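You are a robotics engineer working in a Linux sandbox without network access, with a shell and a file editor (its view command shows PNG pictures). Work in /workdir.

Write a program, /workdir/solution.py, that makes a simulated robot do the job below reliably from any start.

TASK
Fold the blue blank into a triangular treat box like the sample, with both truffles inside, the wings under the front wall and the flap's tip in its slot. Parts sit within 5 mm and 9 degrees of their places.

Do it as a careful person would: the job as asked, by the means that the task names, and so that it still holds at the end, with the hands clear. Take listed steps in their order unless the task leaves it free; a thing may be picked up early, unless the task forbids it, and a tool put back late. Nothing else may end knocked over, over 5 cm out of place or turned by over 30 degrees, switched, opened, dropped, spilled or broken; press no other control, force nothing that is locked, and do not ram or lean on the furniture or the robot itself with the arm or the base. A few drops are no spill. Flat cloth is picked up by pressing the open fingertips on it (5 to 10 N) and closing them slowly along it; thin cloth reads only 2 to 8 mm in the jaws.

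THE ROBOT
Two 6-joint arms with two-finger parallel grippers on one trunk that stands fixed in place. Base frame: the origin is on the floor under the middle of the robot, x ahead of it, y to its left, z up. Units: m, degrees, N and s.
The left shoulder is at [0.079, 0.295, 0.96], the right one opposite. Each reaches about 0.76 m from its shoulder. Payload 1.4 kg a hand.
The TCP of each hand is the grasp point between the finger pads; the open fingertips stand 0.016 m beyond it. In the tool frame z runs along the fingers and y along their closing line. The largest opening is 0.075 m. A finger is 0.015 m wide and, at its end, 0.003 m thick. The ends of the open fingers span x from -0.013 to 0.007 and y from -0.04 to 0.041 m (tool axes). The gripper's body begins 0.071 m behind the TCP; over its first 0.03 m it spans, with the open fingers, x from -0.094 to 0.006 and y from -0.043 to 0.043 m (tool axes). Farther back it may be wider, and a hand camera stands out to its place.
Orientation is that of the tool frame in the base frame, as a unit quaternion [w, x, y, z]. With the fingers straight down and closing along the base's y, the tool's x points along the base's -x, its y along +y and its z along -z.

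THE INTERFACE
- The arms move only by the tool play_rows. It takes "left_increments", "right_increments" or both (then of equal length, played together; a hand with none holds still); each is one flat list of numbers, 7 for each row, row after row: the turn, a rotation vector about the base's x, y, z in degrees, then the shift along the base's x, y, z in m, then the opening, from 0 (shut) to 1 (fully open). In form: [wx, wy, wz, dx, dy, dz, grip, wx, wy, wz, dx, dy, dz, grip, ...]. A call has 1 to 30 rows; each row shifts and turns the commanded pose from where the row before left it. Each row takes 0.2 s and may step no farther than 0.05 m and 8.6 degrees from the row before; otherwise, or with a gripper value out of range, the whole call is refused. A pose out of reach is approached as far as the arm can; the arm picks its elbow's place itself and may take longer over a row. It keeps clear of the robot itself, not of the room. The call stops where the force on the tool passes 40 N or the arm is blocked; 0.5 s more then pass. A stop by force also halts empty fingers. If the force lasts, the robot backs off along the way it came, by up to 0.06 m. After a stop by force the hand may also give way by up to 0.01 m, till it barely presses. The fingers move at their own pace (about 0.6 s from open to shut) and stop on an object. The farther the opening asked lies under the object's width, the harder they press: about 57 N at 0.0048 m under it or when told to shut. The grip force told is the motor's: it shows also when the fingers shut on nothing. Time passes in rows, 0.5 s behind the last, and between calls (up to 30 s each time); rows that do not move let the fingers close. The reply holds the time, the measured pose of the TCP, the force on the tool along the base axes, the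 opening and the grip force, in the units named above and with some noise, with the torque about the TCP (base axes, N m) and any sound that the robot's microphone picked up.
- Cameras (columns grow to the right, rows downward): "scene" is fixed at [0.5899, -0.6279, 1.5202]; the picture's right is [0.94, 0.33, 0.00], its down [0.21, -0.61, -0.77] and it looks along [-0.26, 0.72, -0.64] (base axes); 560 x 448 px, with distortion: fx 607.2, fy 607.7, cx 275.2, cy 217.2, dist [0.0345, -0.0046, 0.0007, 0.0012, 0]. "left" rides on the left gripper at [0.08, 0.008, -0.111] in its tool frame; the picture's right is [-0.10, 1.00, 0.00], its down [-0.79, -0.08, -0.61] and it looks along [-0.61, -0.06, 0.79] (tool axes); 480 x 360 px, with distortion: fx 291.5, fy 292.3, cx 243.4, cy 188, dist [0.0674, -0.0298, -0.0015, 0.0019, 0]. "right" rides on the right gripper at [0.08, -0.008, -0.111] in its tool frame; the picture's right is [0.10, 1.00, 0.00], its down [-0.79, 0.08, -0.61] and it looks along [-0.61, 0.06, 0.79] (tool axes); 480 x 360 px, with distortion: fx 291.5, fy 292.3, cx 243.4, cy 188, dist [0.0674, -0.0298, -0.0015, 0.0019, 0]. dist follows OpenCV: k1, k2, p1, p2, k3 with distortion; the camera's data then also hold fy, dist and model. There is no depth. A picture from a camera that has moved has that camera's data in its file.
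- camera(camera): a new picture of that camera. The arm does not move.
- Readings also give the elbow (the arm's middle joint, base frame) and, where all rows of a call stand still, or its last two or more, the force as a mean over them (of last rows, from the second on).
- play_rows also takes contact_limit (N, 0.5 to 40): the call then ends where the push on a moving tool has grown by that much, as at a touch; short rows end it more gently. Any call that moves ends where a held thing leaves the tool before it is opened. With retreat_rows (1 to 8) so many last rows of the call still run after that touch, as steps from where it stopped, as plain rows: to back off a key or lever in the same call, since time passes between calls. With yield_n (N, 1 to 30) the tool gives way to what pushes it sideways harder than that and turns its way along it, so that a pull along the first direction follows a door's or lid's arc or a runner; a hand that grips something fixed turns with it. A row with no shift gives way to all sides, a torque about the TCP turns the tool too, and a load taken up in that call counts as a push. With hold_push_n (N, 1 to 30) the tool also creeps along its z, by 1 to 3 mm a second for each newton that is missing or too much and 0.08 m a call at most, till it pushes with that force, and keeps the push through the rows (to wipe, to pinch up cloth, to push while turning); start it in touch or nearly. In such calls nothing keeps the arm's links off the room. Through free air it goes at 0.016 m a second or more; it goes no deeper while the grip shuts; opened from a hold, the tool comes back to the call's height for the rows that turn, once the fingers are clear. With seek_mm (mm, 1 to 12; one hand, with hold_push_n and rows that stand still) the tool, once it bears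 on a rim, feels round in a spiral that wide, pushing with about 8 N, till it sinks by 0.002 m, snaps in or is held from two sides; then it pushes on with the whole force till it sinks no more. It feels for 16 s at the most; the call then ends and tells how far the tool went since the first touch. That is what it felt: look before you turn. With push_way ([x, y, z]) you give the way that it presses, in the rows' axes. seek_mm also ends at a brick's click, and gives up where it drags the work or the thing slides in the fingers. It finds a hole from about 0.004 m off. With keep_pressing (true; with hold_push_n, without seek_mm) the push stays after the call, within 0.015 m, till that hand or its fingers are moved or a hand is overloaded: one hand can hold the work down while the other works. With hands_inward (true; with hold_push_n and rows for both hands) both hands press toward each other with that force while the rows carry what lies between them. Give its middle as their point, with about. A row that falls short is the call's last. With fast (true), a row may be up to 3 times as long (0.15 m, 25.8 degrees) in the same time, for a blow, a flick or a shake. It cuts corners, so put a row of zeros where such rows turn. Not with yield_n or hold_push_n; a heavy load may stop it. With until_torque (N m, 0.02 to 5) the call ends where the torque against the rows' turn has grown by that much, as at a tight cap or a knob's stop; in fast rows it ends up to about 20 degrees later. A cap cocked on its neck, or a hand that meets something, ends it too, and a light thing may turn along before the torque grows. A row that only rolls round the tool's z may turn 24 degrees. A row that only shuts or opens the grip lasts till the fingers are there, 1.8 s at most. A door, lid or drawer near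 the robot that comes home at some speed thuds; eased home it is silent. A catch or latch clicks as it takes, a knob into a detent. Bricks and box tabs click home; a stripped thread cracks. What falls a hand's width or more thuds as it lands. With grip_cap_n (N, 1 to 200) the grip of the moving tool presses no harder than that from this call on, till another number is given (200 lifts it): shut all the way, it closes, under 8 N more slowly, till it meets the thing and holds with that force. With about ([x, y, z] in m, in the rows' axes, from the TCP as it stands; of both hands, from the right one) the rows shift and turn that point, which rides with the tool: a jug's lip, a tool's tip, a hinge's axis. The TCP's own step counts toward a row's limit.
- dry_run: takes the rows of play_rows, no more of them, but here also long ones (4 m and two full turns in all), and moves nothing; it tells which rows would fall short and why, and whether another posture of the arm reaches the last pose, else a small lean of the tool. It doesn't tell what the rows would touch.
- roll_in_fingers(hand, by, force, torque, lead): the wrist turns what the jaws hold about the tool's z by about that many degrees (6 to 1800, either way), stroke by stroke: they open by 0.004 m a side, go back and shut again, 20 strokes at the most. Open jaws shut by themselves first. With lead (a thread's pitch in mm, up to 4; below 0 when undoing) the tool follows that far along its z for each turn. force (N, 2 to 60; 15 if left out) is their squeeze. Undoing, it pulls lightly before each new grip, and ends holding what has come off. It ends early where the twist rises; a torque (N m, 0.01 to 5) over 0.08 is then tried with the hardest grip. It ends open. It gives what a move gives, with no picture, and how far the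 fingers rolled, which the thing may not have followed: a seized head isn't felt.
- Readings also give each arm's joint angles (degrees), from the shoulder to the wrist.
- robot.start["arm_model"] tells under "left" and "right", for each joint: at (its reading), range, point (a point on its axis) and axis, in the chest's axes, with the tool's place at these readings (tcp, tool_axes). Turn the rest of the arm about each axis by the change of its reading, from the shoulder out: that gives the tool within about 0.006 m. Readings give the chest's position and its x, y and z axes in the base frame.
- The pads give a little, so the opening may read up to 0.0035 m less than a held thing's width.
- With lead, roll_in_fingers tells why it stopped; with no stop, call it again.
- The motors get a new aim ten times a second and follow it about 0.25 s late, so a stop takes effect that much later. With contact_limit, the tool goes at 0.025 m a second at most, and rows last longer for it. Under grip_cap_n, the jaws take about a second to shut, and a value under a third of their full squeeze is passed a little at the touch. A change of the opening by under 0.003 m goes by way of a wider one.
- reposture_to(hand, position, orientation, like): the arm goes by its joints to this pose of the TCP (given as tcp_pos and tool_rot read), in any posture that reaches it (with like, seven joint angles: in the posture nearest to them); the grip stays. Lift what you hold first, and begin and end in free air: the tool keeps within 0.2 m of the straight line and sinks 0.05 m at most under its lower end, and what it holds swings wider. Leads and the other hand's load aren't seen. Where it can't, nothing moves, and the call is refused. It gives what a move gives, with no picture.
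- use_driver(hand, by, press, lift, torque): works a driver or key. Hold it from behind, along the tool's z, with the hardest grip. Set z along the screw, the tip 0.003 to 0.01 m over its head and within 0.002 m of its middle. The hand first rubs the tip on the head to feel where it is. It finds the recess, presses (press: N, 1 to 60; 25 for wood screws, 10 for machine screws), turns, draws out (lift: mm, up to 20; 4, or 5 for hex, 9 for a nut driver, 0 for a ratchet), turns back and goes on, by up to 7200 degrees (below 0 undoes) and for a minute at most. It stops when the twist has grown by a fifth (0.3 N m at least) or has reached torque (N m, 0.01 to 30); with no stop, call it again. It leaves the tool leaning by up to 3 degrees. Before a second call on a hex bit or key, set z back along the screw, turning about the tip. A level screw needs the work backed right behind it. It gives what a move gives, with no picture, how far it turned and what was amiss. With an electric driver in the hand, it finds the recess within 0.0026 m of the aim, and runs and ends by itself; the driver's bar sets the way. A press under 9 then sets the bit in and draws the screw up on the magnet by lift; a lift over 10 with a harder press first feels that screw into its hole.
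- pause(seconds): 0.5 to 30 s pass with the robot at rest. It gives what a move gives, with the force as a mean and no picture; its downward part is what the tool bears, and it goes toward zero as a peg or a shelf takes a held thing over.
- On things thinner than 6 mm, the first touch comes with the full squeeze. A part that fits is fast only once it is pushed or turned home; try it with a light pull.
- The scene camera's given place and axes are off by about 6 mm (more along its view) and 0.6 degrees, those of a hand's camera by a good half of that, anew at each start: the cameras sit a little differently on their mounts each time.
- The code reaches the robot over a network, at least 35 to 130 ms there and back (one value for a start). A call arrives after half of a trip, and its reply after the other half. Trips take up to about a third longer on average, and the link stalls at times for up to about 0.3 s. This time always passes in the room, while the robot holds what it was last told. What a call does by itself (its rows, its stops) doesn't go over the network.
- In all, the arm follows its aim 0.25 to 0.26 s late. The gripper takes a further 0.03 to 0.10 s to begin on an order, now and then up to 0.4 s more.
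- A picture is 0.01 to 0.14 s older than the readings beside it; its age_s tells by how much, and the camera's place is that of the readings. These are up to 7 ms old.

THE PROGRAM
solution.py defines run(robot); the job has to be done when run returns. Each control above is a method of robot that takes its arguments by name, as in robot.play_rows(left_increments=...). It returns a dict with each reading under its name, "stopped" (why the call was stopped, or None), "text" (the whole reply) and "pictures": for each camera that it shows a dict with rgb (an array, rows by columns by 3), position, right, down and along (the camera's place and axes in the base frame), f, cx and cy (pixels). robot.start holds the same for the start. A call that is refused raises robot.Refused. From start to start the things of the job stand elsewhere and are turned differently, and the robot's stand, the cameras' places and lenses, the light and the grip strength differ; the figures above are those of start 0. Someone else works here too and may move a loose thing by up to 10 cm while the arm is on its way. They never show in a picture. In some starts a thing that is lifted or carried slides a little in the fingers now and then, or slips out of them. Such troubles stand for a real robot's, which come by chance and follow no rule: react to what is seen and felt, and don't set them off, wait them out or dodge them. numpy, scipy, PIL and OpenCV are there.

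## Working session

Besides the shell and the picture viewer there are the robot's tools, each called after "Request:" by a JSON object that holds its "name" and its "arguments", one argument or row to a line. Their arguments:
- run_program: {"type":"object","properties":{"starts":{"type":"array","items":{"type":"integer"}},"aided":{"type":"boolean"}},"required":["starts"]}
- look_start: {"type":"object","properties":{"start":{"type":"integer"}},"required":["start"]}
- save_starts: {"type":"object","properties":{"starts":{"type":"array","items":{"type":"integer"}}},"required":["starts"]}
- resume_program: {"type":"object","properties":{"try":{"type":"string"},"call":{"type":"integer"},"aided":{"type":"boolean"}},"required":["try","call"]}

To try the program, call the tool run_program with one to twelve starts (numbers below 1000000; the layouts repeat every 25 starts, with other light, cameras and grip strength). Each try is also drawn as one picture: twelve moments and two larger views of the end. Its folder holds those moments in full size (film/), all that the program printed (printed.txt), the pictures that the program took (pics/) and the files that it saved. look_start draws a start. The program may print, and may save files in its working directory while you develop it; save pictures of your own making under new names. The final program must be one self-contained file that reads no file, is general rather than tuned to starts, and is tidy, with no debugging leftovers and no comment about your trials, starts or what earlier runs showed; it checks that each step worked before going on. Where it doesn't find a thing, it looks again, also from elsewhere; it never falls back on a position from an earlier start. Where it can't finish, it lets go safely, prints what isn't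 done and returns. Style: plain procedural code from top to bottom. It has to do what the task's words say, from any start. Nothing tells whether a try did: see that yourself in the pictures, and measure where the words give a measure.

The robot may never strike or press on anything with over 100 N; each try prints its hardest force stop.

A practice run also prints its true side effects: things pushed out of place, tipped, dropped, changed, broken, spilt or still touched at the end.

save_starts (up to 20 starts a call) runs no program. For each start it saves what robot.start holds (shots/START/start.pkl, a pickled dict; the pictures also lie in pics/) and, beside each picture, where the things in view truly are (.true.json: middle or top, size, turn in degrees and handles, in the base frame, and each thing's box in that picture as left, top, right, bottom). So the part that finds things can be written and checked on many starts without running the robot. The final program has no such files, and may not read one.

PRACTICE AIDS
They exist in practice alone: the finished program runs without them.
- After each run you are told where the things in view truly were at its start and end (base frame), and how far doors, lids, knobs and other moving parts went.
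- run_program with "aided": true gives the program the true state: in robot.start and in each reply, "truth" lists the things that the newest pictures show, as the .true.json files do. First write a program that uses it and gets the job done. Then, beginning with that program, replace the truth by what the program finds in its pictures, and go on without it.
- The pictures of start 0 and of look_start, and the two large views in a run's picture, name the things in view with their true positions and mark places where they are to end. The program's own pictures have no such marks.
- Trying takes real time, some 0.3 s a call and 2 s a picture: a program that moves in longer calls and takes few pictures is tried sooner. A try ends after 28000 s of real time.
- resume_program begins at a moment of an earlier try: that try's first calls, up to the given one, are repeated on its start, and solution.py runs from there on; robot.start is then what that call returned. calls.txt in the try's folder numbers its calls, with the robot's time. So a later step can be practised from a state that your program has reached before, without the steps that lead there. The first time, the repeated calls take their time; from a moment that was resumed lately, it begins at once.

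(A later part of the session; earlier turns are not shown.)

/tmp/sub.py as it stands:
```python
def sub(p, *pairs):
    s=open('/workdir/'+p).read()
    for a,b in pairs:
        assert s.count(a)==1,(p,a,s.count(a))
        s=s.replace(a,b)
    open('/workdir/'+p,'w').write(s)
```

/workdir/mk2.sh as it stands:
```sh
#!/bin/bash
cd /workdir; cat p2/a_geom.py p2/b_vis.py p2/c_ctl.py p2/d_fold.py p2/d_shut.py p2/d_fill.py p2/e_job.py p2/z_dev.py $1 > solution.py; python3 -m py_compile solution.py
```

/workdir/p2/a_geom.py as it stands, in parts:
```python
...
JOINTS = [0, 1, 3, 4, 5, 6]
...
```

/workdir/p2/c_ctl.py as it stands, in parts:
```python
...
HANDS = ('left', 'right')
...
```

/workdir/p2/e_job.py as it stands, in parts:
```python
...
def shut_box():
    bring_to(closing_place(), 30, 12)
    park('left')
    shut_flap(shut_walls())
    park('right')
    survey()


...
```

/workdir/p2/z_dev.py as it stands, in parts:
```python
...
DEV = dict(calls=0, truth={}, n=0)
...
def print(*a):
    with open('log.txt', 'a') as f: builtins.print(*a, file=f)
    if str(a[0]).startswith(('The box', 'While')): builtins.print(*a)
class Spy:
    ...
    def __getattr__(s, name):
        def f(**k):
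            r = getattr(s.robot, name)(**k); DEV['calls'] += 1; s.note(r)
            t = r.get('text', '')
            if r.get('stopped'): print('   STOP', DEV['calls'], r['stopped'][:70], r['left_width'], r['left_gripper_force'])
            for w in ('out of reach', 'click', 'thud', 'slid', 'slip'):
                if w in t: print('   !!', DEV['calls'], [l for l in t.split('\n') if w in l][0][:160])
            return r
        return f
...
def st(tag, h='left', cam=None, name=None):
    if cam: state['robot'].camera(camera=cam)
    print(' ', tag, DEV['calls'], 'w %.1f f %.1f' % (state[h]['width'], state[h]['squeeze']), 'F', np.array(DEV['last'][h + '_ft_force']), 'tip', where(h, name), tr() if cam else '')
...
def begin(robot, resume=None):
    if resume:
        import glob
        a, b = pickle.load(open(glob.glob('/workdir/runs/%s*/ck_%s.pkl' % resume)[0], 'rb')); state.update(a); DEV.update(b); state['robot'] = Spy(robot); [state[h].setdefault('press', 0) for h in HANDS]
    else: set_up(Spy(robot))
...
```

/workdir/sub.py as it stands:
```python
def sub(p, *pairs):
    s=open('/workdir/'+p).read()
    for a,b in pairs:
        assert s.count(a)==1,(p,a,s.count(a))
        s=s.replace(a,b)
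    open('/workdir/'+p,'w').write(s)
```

```bash
cd /workdir; cat p2/a_geom.py; echo ======; sed -n '/CHECKPOINT filled/,$p' runs/073_start6/log.txt | cut -c1-220; echo ======;  sed -n '/CHECKPOINT filled/,$p' runs/073_start9/log.txt | cut -c1-220; tail -8 runs/073_start9/calls.txt | cut -c1-200
```

```text
import cv2
import numpy as np
from scipy.spatial.transform import Rotation

# ---------------------------------------------------------------- geometry
# Lengths are in mm and angles in degrees, except joint angles (radians).


def rot(vector):
    return cv2.Rodrigues(np.asarray(vector, float))[0]


def rotvec(R):
    return Rotation.from_matrix(R).as_rotvec()


def frame(R=np.eye(3), p=(0, 0, 0)):
    T = np.eye(4)
    T[:3, :3], T[:3, 3] = R, p
    return T


def shift(x=0, y=0, z=0):
    return frame(p=(x, y, z))


def turn_x(angle):
    return frame(rot([np.radians(angle), 0, 0]))


def turn_y(angle):
    return frame(rot([0, np.radians(angle), 0]))


def turn_z(angle):
    return frame(rot([0, 0, np.radians(angle)]))


def inv(T):
    return frame(T[:3, :3].T, -T[:3, :3].T @ T[:3, 3])


def apply(T, points):
    return np.asarray(points, float) @ T[:3, :3].T + T[:3, 3]


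def nearest_rotation(M):
    U, _, V = np.linalg.svd(M)
    return U @ V


def gap(A, B):
    """Shift and rotation vector that lead from pose A to pose B."""
    return np.r_[B[:3, 3] - A[:3, 3], rotvec(B[:3, :3] @ A[:3, :3].T)]


def between(A, B, step, turn):
    """Poses from A (left out) to B, at most step and turn apart."""
    d = gap(A, B)
    n = int(np.ceil(max(1, np.linalg.norm(d[:3]) / step, np.degrees(np.linalg.norm(d[3:])) / turn)))
    return [frame(rot(d[3:] * t) @ A[:3, :3], A[:3, 3] + d[:3] * t) for t in np.arange(1, n + 1) / n]


def sin(angle):
    return np.sin(np.radians(angle))


def cos(angle):
    return np.cos(np.radians(angle))


def wrap(angle):
    return (angle + 180) % 360 - 180


# ---------------------------------------------------------------- the blank
# Its frame: origin in the middle of the base, x along the ridge, y toward the back wall.

TABLE = 750.0
CARD = 1.5
# name: parent, a point on the crease, the way the flat panel points from it, flat outline
PANELS = {
    'base': (None, (0, 0), 0, [(-50, -35), (50, -35), (50, 35), (-50, 35)]),
    'front': ('base', (0, -35), -90, [(-50, -35), (-50, -103), (50, -103), (50, -35)]),
    'back': ('base', (0, 35), 90, [(50, 35), (50, 107.2), (-50, 107.2), (-50, 35)]),
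    'flap': ('back', (0, 107.2), 90, [(50, 107.2), (9.05, 151.35), (-9.05, 151.35), (-50, 107.2)]),
    'tip': ('flap', (0, 151.35), 90, [(9.05, 151.35), (5.9, 160.5), (-5.9, 160.5), (-9.05, 151.35)]),
    'right end': ('base', (50, 0), 0, [(50, -33.4), (108.4, 0), (50, 33.4)]),
    'left end': ('base', (-50, 0), 180, [(-50, 33.4), (-108.4, 0), (-50, -33.4)]),
    'right wing': ('right end', (79.3, -16.65), -60, [(55.5, -30.4), (68.8, -47.6), (103, -27.9), (103.15, -2.9)]),
    'left wing': ('left end', (-79.3, -16.65), -120, [(-103.15, -2.9), (-103, -27.9), (-68.8, -47.6), (-55.5, -30.4)]),
}
NAMES = list(PANELS)
FOLDS = NAMES[1:]
ENDS = ('left end', 'right end')
PATTERNED = ('front', 'flap')
CREASE = {n: shift(*point, CARD / 2) @ turn_z(way) for n, (_, point, way, _) in PANELS.items()}
OUTLINE = {n: np.c_[v[3], np.full(len(v[3]), CARD / 2)] for n, v in PANELS.items()}


def panel_frames(place, angles):
    """For each panel the transform from the flat blank to the room."""
    frames = {'base': shift(place[0], place[1], TABLE) @ turn_z(place[2])}
    for n, angle in zip(FOLDS, angles):
        frames[n] = frames[PANELS[n][0]] @ CREASE[n] @ turn_y(-angle) @ inv(CREASE[n])
    return frames


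def rest_angle(deepest):
    """Where a crease springs back to from its deepest fold."""
    return max(0.0, 0.61 * (deepest - 18))


def rim_samples():
    """Points along the panels' edges, with each one's panel and its edge's direction."""
    owner, points, along = [], [], []
    for k, n in enumerate(NAMES):
        for a, b in zip(OUTLINE[n], np.roll(OUTLINE[n], -1, 0)):
            length = np.linalg.norm(b - a)
            for s in np.linspace(2.5, length - 2.5, int(length / (1.5 if n == 'tip' else 3.5))):
                owner.append(k)
                along.append((b - a) / length)
                points.append(a + s * along[-1])
    return np.array(owner), np.array(points), np.array(along)


RIM_OWNER, RIM, RIM_ALONG = rim_samples()


# ---------------------------------------------------------------- arm model

JOINTS = [0, 1, 3, 4, 5, 6]
TIP = shift(4, 0, 15)
DOWN = frame(np.diag([-1.0, 1, -1]))


def make_arm(start, hand):
    model, chest = start['arm_model'][hand], np.array(start['chest position'])
    axes = np.array(model['axis'])[JOINTS]
    side = 1 if hand == 'left' else -1
    camera_axes = [[-0.0975 * side, -0.7871, -0.609], [0.9952, -0.077 * side, -0.0597 * side], [0, -0.612, 0.7908]]
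    arm = dict(zero=np.radians(model['at'])[JOINTS], range=np.radians(model['range'])[JOINTS],
               axis=axes / np.linalg.norm(axes, axis=1)[:, None], point=(np.array(model['point'])[JOINTS] + chest) * 1000,
               tool=frame(nearest_rotation(np.array(model['tool_axes']).T), (np.array(model['tcp']) + chest) * 1000) @ TIP,
               mount_read=inv(TIP) @ frame(nearest_rotation(camera_axes), (80, 8 * side, -111)))
    arm['mount'] = arm['mount_read']
    return arm


def forward(arm, q, jacobian=False):
    """Pose of the point between the fingertips."""
    T, axes, points = np.eye(4), [], []
    for axis, point, angle in zip(arm['axis'], arm['point'], q - arm['zero']):
        axes.append(T[:3, :3] @ axis)
        points.append(apply(T, point))
        R = rot(axis * angle)
        T = T @ frame(R, point - R @ point)
    T = T @ arm['tool']
    if jacobian:
        return T, np.vstack([np.cross(axes, T[:3, 3] - points).T, np.transpose(axes)])
    return T


def inverse(arm, pose, q):
    weight = np.array([1e-3] * 3 + [1] * 3)
    for _ in range(30):
        T, J = forward(arm, q, True)
        error, J = gap(T, pose) * weight, J * weight[:, None]
        if np.abs(error).max() < 1e-6:
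            break
        step = np.linalg.solve(J.T @ J + 1e-6 * np.eye(6), J.T @ error)
        q = q + step * min(1, 0.4 / np.abs(step).max())
    return q


======
CHECKPOINT filled 562
Lr 565 True 120/130 b2.1  j [-0.6  0.5 -0.5] [478  84 -22] T 493 79 -22  
Ll 568 True 123/127 b1.7  j [-2.5 -2.  -0.1] [479  84 -22] T 493 79 -22  
   STOP 578 stopped in row 3 (right hand): the force on the tool passed its limit  0.0 39.9
shutting the box: the arm was stopped in row 3 (right hand): the force on the tool passed its limit at 40 N (the readings are from after the stop); the commanded pose is now the measured one
Ll 585 True 175/177 b1.6  j [ 0.8 -0.8  0.4] [479  84 -22] T 493 79 -22  
The box is not finished; stopped while shutting the box: it did not work in 1 tries.
======
CHECKPOINT filled 544
Lr 547 True 109/120 b2.1  j [-2.4  0.3 -0.6] [456  -1 -30] T 461 5 -29  ERR Lwing+10
   STOP 548 stopped in row 9 (right hand): the force on the tool passed its limit  0.075 0.0
shutting the box: the arm was stopped in row 9 (right hand): the force on the tool passed its limit at 40 N (the readings are from after the stop); the commanded pose is now the measured one
Ll 553 True 194/196 b3.9  j [ 4.  -0.9  0.7] [453   2 -30] T 461 5 -29  ERR Lwing+11
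The box is not finished; stopped while shutting the box: it did not work in 1 tries.
548 905.3 s play_rows
549 906.4 s play_rows
550 908.0 s play_rows
551 913.2 s play_rows
552 917.8 s play_rows
553 917.8 s camera
554 924.2 s play_rows
555 925.8 s play_rows
```

```bash
cd /workdir; ls runs/073_start9 | head -30; ls runs/073_start9/film; cat runs/073_start9/printed.txt | tail -30 | cut -c1-250; cat out.sh
```

```text
calls.txt
ck_back.pkl
ck_ends.pkl
ck_filled.pkl
ck_found.pkl
ck_front.pkl
ck_raised.pkl
ck_tip.pkl
ck_wings.pkl
film
film.png
fit_005.jpg
fit_007.jpg
fit_009.jpg
fit_011.jpg
fit_014.jpg
fit_016.jpg
fit_019.jpg
fit_021.jpg
fit_037.jpg
fit_039.jpg
fit_049.jpg
fit_051.jpg
fit_065.jpg
fit_067.jpg
fit_081.jpg
fit_083.jpg
fit_096.jpg
fit_098.jpg
fit_111.jpg
00_0s.png
01_39s.png
02_66s.png
03_103s.png
04_155s.png
05_231s.png
06_289s.png
07_406s.png
08_558s.png
09_728s.png
10_809s.png
11_926s.png
The box is not finished; stopped while shutting the box: it did not work in 1 tries.
#!/bin/bash
d=$(ls -d /workdir/runs/* | tail -${2:-1} | head -1); echo $d; cut -c1-${1:-190} $d/log.txt
```

View /workdir/runs/073_start9/film.png

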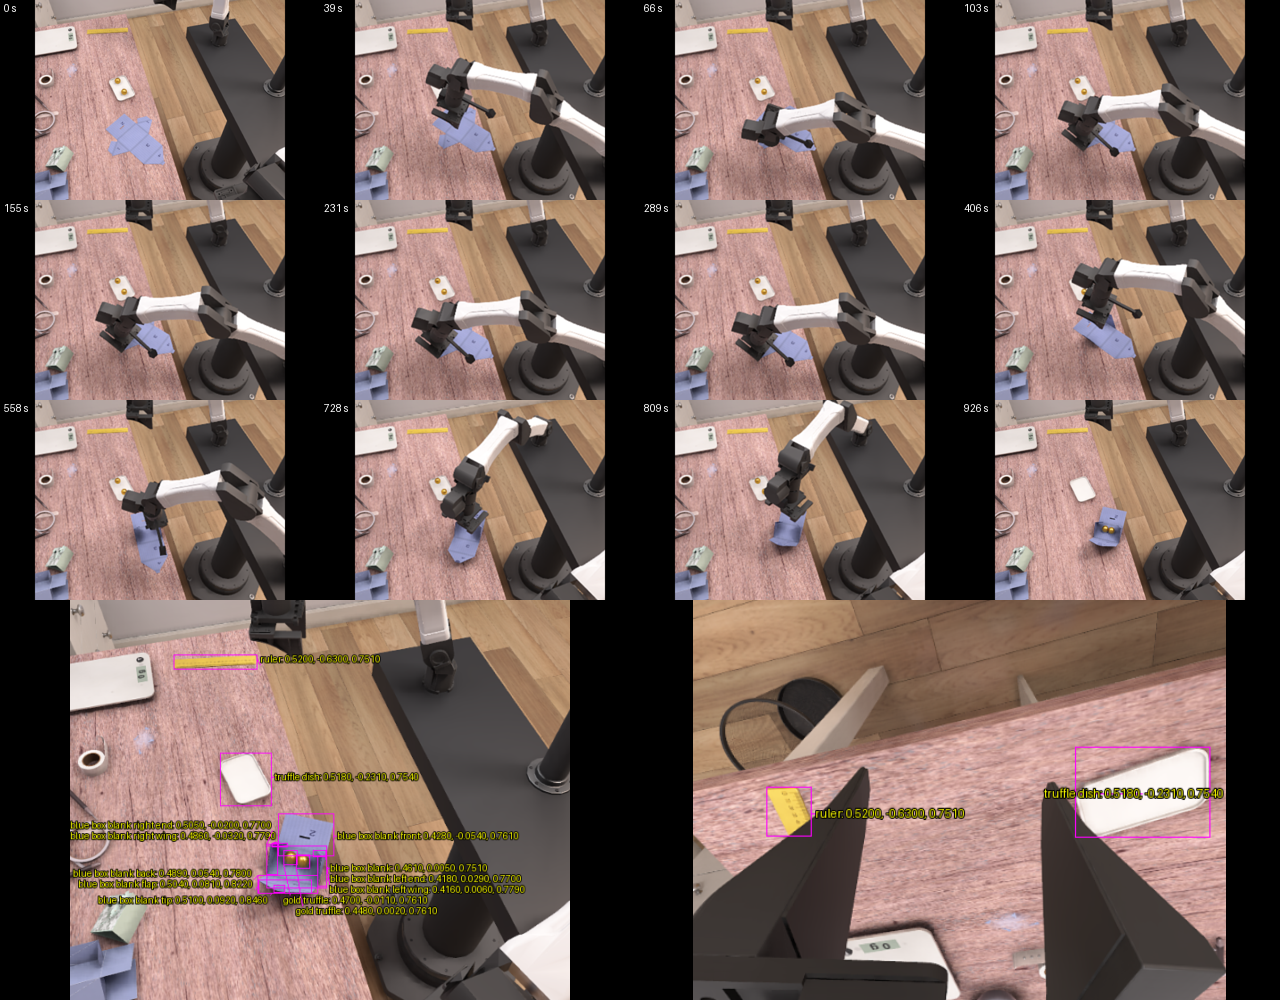

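```bash
cd /workdir; python - <<'E'
from sub import sub
sub('p2/z_dev.py',("""            t = r.get('text', '')
""","""            t = r.get('text', '')
            with open('forces.txt', 'a') as o:
                for h in HANDS:
                    if h + '_increments' in k: builtins.print(DEV['calls'], h[0], 'F', np.array(r[h + '_ft_force']), 'q', np.array(r[h + '_joint angles'])[JOINTS], 'p', np.array(r[h + '_tcp_pos']) * 1000, 'w', r[h + '_width'], (r.get('stopped') or '')[:40], file=o)
"""))
E
cat > e30.py <<'E'
def run(robot):
    begin(robot, ('073_start9', 'filled'))
    try: shut_box()
    except Trouble as t:
        print('T', t); st('x', 'right', cam='right', name='front'); st('x', 'right', cam='scene', name='front')
E
./mk2.sh e30.py; cat mk2.sh
```

```text
#!/bin/bash
cd /workdir; cat p2/a_geom.py p2/b_vis.py p2/c_ctl.py p2/d_fold.py p2/d_shut.py p2/d_fill.py p2/e_job.py p2/z_dev.py $1 > solution.py; python3 -m py_compile solution.py
```

Request:
{"name": "resume_program", "arguments": {
  "try": "runs/073_start9",
  "call": 544,
  "aided": true
}}

```text
start 9: the program ran to its end; ended at 919 s after 16 calls; force stops 1, the hardest at 40 N; side effects: none; picture: runs/074_start9/film.png
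truly, at the start (base frame, m): blue box blank middle [0.522, 0.007, 0.751], turned 32.0 degrees; gold truffle middle [0.514, -0.209, 0.764], turned -79.0 degrees; gold truffle middle [0.53, -0.276, 0.764], turned -43.0 degrees; finished sample box middle [0.545, 0.324, 0.782], turned -102.0 degrees; ruler middle [0.52, -0.63, 0.751], turned -10.0 degrees; blue box blank tip middle [0.44, 0.139, 0.751], turned to 0.0 degrees (shut 90.0, open 0.0); blue box blank flap middle [0.457, 0.113, 0.751], turned to 0.0 degrees (shut 120.0, open 0.0); truffle dish middle [0.52, -0.238, 0.754], turned -79.0 degrees
truly, at the end (base frame, m): blue box blank middle [0.461, 0.005, 0.751], turned -29.0 degrees; gold truffle middle [0.47, -0.011, 0.761], turned 59.0 degrees; gold truffle middle [0.448, 0.002, 0.761], turned -66.0 degrees; blue box blank tip middle [0.51, 0.092, 0.846], turned to 96.2 degrees (shut 90.0, open 0.0); blue box blank flap middle [0.504, 0.081, 0.822], turned to -1.0 degrees (shut 120.0, open 0.0); blue box blank front middle [0.428, -0.054, 0.761], turned to 17.6 degrees (shut 120.0, open 0.0); blue box blank back middle [0.489, 0.054, 0.78], turned to 53.8 degrees (shut 120.0, open 0.0); blue box blank left wing middle [0.416, 0.006, 0.779], turned to 69.3 degrees (shut 90.0, open 0.0); blue box blank right wing middle [0.486, -0.032, 0.779], turned to 71.9 degrees (shut 90.0, open 0.0); blue box blank left end middle [0.418, 0.029, 0.77], turned to 91.1 degrees (shut 90.0, open 0.0); blue box blank right end middle [0.505, -0.02, 0.77], turned to 90.4 degrees (shut 90.0, open 0.0); truffle dish middle [0.518, -0.231, 0.754], turned -80.0 degrees; base of the mint box middle [0.773, 0.043, 0.774], turned to -0.0 degrees (shut 0.0, open 19.0); right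 side of the mint box middle [0.777, 0.008, 0.766], turned to 0.0 degrees (shut 0.0, open 19.0); taped front base flap of the blue box middle [0.799, 0.111, 0.77], turned to 0.1 degrees (shut 90.0, open 0.0); back base flap of the blue box middle [0.799, 0.144, 0.754], turned to -0.1 degrees (shut 90.0, open 0.0)
truly, parts that move: blue box blank tip turns from 90 (shut) to 0 (open) degrees: 0 at the start, 0 to 172 on the way, 96.2 at the end; blue box blank flap turns from 120 (shut) to 0 (open) degrees: 0 at the start, -13.1 to 2.2 on the way, -1 at the end; blue box blank left wing turns from 90 (shut) to 0 (open) degrees: 0 at the start, -3.2 to 157.9 on the way, 69.3 at the end; blue box blank left end turns from 90 (shut) to 0 (open) degrees: 0 at the start, 0 to 166.1 on the way, 91.1 at the end; blue box blank back turns from 120 (shut) to 0 (open) degrees: 0 at the start, 0 to 106.5 on the way, 53.8 at the end; blue box blank right end turns from 90 (shut) to 0 (open) degrees: 0 at the start, 0 to 166.8 on the way, 90.4 at the end; blue box blank front turns from 120 (shut) to 0 (open) degrees: 0 at the start, 0 to 42 on the way, 17.6 at the end; blue box blank right wing turns from 90 (shut) to 0 (open) degrees: 0 at the start, -5.8 to 136.4 on the way, 71.9 at the end
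```

```bash
cd /workdir; ./out.sh; cat runs/074_start9/forces.txt; python pic.py 074_start9 2 1 $(grep camera runs/074_start9/calls.txt | tail -2 | cut -d' ' -f1); cat pic.py; tail -5 runs/074_start9/calls.txt
```

```text
/workdir/runs/074_start9
Lr 547 True 104/116 b2.1  j [-2.4  0.  -0.7] [456  -1 -30] T 461 5 -29  ERR Lwing+10
Ll 550 True 106/106 b4.1  j [ 2.4 -0.1  1.2] [454   0 -30] T 461 5 -29  ERR Lwing+10
   STOP 558 stopped in row 3 (right hand): the force on the tool passed its limit  0.0 36.5
T the arm was stopped in row 3 (right hand): the force on the tool passed its limit at 40 N (the readings are from after the stop); the commanded pose is now the measured one
  x 559 w 74.7 f 0.1 F [-1.6  0.1  4.5] tip [81.6 -3.5 -0.3] T 461 5 -29 
  x 560 w 74.7 f 0.1 F [-1.6  0.1  4.5] tip [81.6 -3.5 -0.3] T 461 5 -29 
545 l F [ 3.1  1.7 -0.3] q [-21.5  18.   88.9  73.6  89.9   0.1] p [345.7 412.5 957.5] w 0.075 
546 r F [0.6 1.  2.6] q [ 23.8   9.  125.2   5.7  64.4 -26.5] p [403.  -90.  890.1] w 0.075 
548 r F [-11.3  -5.2  23.8] q [ 23.5  27.3 132.8 -15.   65.  -26.4] p [389.6 -99.8 771.2] w 0.0741 
549 l F [-3.1  0.7  0.1] q [19.4 59.9 35.  75.7 80.  -7.6] p [517.5 113.9 888.2] w 0.0304 
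551 l F [ 0.7 -0.7  2.2] q [19.3 59.4 47.  61.5 80.1 -7.9] p [530.8 110.7 840.1] w 0.0 
552 l F [ 9.9 -2.6 -0.7] q [19.4 58.5 49.9 62.1 80.1 -7.9] p [517.5 115.2 835. ] w 0.0 
553 l F [ 0.8  0.5 -3. ] q [19.5 58.1 49.6 62.5 80.1 -7.9] p [517.6 114.  839. ] w 0.0 
554 l F [-4.5  1.2 -1. ] q [19.5 58.3 48.5 62.4 80.1 -7.8] p [522.2 111.7 843.1] w 0.0 
555 l F [ 9.9 -4.4 -0.7] q [19.4 58.1 48.6 62.  80.1 -7.8] p [524.  112.7 843.9] w 0.0 
556 r F [-11.3  -5.7  24.5] q [ 23.3  27.3 133.  -15.5  64.7 -26.3] p [389.6 -99.7 771.4] w 0.0743 
557 r F [-13.4  -8.7  28.8] q [ 23.6  27.3 133.8 -17.2  64.7 -25.9] p [388.5 -97.6 770.9] w 0.0741 
558 r F [-1.6  0.1  4.5] q [ 23.2  27.4 133.8 -18.4  64.6 -25.8] p [393.9 -98.1 772.8] w 0.0747 stopped in row 3 (right hand): the force
import sys,glob,cv2,numpy as np
# pic.py run cols scale call...
run=sorted(glob.glob('runs/'+sys.argv[1]+'*'))[-1]
f=[x for x in sorted(glob.glob(run+'/pics/*.png'),key=lambda x:int(x.split('/')[-1].split('_')[0])) if '/000_' not in x]
calls=[int(l.split()[0]) for l in open(run+'/calls.txt') if l.strip().endswith('camera')]
m=dict(zip(calls[::-1],f[::-1]))
cols=int(sys.argv[2]); sc=float(sys.argv[3]); W,H=int(480*sc),int(360*sc); ims=[]
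for c in map(int,sys.argv[4:]):
    im=cv2.resize(cv2.imread(m[c]),(W,H),interpolation=cv2.INTER_CUBIC if sc>1 else cv2.INTER_AREA)
    cv2.putText(im,str(c),(3,14),0,0.5,(0,255,255),1); ims.append(im)
while len(ims)%cols: ims.append(ims[0]*0)
cv2.imwrite('a.png',np.vstack([np.hstack(ims[i:i+cols]) for i in range(0,len(ims),cols)]))
556 916.4 s play_rows
557 917.6 s play_rows
558 918.8 s play_rows
559 918.9 s camera
560 918.9 s camera
```

View /workdir/a.png

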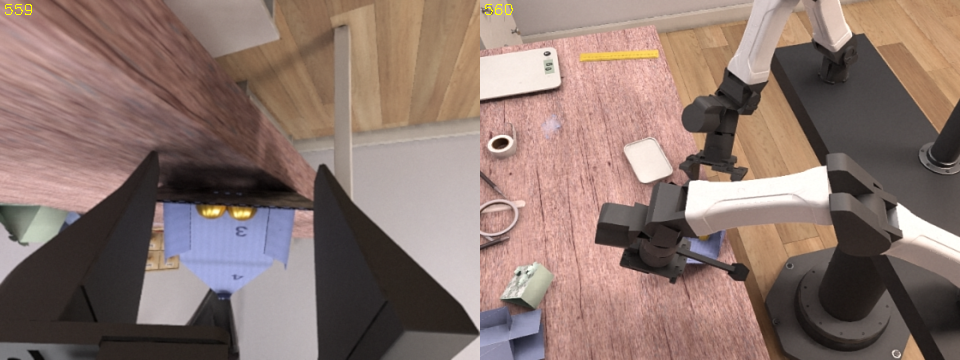

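```bash
cd /workdir; sed -n '/CHECKPOINT back/,$p' runs/073_start5/log.txt | cut -c1-240 | head -50; grep -h tipped runs/073_start*/log.txt | cut -c1-170
```

```text
CHECKPOINT back 381
   into ((15, -8), (28, 0, -105)) -1.7136753826977156
   truffle [474.  -96.3 764. ] [array([474.8, -97.5, 764. ])] (4, 0, 0) [array([488., -99., 764.]), array([ 505., -145.,  764.])]
   truffle [474.8 -97.5 764. ] [array([473.1, -96.5, 764. ])] (4, 0, 0) [array([488., -99., 764.]), array([ 505., -145.,  764.])]
  around 397 w 39.2 f 0.1 F [ 6.4  2.6 -2.4] tip [  68.7 -231.6    8.1] T 484 134 -17 
  gripped 399 w 24.1 f 6.0 F [1.7 1.4 1.3] tip [  68.1 -232.8    8.8] T 484 134 -17 
   STOP 401 stopped in row 5 (right hand): the held thing left the tool; the comma 0.0745 0.0
putting the truffles in: the arm was stopped in row 5 (right hand): the held thing left the tool; the commanded pose is now the measured one
Lr 406 True 165/165 b4.0  j [-2.2  2.4  1.3] [474 141 -17] T 484 134 -17  
   into ((15, -8), (28, 0, -105)) -2.346739048266045
   truffle [487.1 -93.1 764. ] [array([486.4, -91.5, 764. ])] (9, 0, 15) [array([498., -96., 764.]), array([ 505., -145.,  764.])]
   truffle [486.4 -91.5 764. ] [array([482.4, -90.4, 764. ])] (9, 0, 15) [array([498., -96., 764.]), array([ 505., -145.,  764.])]
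  around 419 w 39.2 f 0.0 F [-2.2 -2.2 -1.4] tip [  69.2 -221.7    6.4] T 484 134 -17 
  gripped 421 w 24.5 f 2.2 F [ 0.3 -0.1 -0.9] tip [  68.  -220.9    7.1] T 484 134 -17 
Lr 425 True 165/177 b1.9  j [2.  0.2 1. ] [473 141 -16] T 484 134 -17  
  over 431 w 24.5 f 2.1 F [-5.1 -3.8  0.1] tip [12.5 -7.3 31.6] T 484 134 -17 
  down 433 w 24.5 f 2.2 F [-7.8 -7.1  3.2] tip [18.1 -6.  12.5] T 485 135 -17 
  released 435 w 32.5 f 0.1 F [-6.3 -6.9  2.1] tip [18.3 -6.2 11.1] T 486 135 -17 
Lr 438 True 155/160 b1.3  j [-1.8 -0.1  0.2] [473 141 -16] T 486 135 -17  
   inside [array([ 2.5, -1.8, 11. ])] 0
   into ((-21, -2), (28, 12, 45)) -7.574621012961586
   truffle [ 491.6 -138.7  764. ] [array([ 491.6, -141.2,  764. ])] (9, 0, 0) [array([488., 134., 761.]), array([ 505., -145.,  764.])]
   truffle [ 491.6 -141.2  764. ] [array([ 491. , -142.5,  764. ])] (9, 0, 0) [array([488., 134., 761.]), array([ 505., -145.,  764.])]
  around 452 w 38.8 f 0.0 F [ 3.1  1.4 -1.1] tip [  95.5 -267.6    8. ] T 486 135 -17 
  gripped 454 w 24.1 f 6.2 F [ 2.6  0.9 -0.5] tip [  93.5 -268.8    8.2] T 486 135 -17 
Lr 457 True 126/138 b1.3  j [ 0.5 -2.3  0.4] [473 142 -16] T 486 135 -17  
  over 463 w 24.1 f 6.8 F [-2.9 -2.  -1.2] tip [-10.2   0.6  31.2] T 486 135 -17 
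  down 465 w 25.5 f 5.4 F [5.1 2.4 4. ] tip [-14.7   6.   25. ] T 486 136 -17 
   !! 466 right hand out of reach, approached as far as the arm can: row 1 (row 1: the arm can't take that pose from this posture; short by 0.0 m and 3.0 degrees)
putting the truffles in: the arm was short of its aim
Lr 471 True 145/156 b1.4  j [-1.3 15.3 -0.1] [465 134  -9] T 480 129 -10 Lend=85 Lwing=80 
   into ((-21, -2), (28, 12, 45)) -7.936162595604799
putting the truffles in: no truffle is to be seen
Lr 488 True 156/158 b1.2  j [-0.2 -0.1 -0.1] [465 134  -9] T 480 129 -10  
   into ((-21, -2), (28, 12, 45)) -7.851963991804212
putting the truffles in: no truffle is to be seen
Lr 505 True 162/165 b1.3  j [ 0.9 -0.4 -0. ] [464 135  -9] T 480 129 -10  
   into ((-21, -2), (28, 12, 45)) -8.041730086377981
putting the truffles in: no truffle is to be seen
Lr 522 True 165/168 b1.3  j [-0.7  0.2 -0.1] [464 134  -9] T 480 129 -10  
   into ((-21, -2), (28, 12, 45)) -7.7808611166778405
putting the truffles in: no truffle is to be seen
Lr 539 True 157/157 b1.3  j [ 0.2  0.1 -0.7] [464 134  -9] T 480 129 -10  
   into ((-21, -2), (28, 12, 45)) -7.591608969606739
putting the truffles in: no truffle is to be seen
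Lr 558 True 163/166 b1.3  j [-1.4  0.7  0.9] [466 133 -10] T 480 129 -10  
The box is not finished; stopped while putting the truffles in: it did not work in 8 tries.
  tipped (54, 16, 12, -1) 246 w 0.4 f 54.6 F [-6.1 -1.9  2.4] tip [-58.1  37.2  41.5] T 471 166 -11 t53 back=53 Lend=96
  tipped (66, -16, -10, -1) 356 w 0.1 f 57.2 F [-3.2  3.5  3.3] tip [-57.2 -37.6  58.7] T 456 121 -39 t64 front=65 Lend=94
  tipped (54, 8, 12, -1) 286 w 0.3 f 58.7 F [-7.2 -1.2  0.9] tip [-52.5  43.6  43.5] T 487 168 -16 t53 back=49 flap=3 tip=1 Lend=98
  tipped (66, 0, 35, 1) 342 w 0.3 f 58.6 F [-6.1  6.3  2.8] tip [-45.1 -49.6  59.6] T 475 122 -15 t64 front=63 Lend=95
  tipped (54, 8, 12, -1) 306 w 0.0 f 40.6 F [-7.1 -1.2  1.4] tip [-53.6  43.3  37. ] T 485 92 -23 
  tipped (54, 8, 12, -1) 321 w 0.0 f 40.1 F [-7.8 -1.   1.4] tip [-51.8  42.9  39.5] T 483 87 -22 
  tipped (54, 0, 12, -1) 336 w 0.4 f 52.1 F [-9.9 -1.1  1.5] tip [-46.   50.6  41.9] T 491 106 -22 t52 back=50 flap=2 Lend=99
  tipped (66, -8, 35, 1) 426 w 0.0 f 40.3 F [-4.   6.3  0.2] tip [-53.9 -40.2  62.1] T 474 69 -15 
  tipped (66, 0, 35, 1) 458 w 0.0 f 52.1 F [-4.9  7.7  3.3] tip [-45.2 -46.5  66.4] T 480 59 -26 t43 front=44 Lend=96
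  tipped (54, 8, 12, -1) 506 w 0.3 f 54.7 F [-3.1 -0.7  1.7] tip [-49.4  44.5  43.8] T 482 108 -10 t55 back=51 flap=3 tip=1 Lend=99
  tipped (66, 0, 45, 1) 624 w 0.4 f 57.0 F [-6.3  6.2  1.7] tip [-43.8 -51.   61.6] T 458 63 -22 t61 front=62 Lend=100
  tipped (54, 8, 12, -1) 250 w 0.4 f 53.9 F [-9.3 -0.9  1.7] tip [-52.5  43.9  42.9] T 507 154 -16 t54 back=50 flap=3 Lend=97
  tipped (66, 0, 35, 1) 355 w 0.4 f 53.3 F [-5.2  6.4  1.8] tip [-45.9 -48.1  61.9] T 485 112 -25 t65 front=65 Lend=98
  tipped (54, 0, 12, -1) 368 w 0.5 f 49.6 F [-9.2  0.8  2.2] tip [-42.6  49.6  42.2] T 477 26 -23 t53 back=50 flap=2 tip=2 Lend=97
  tipped (58, -8, 45, 1) 424 w 0.2 f 50.4 F [-6.3  7.4  2.9] tip [-55.1 -39.8  61.2] T 434 -31 -49 t59 front=42 Lend=118 Lwing=68
```

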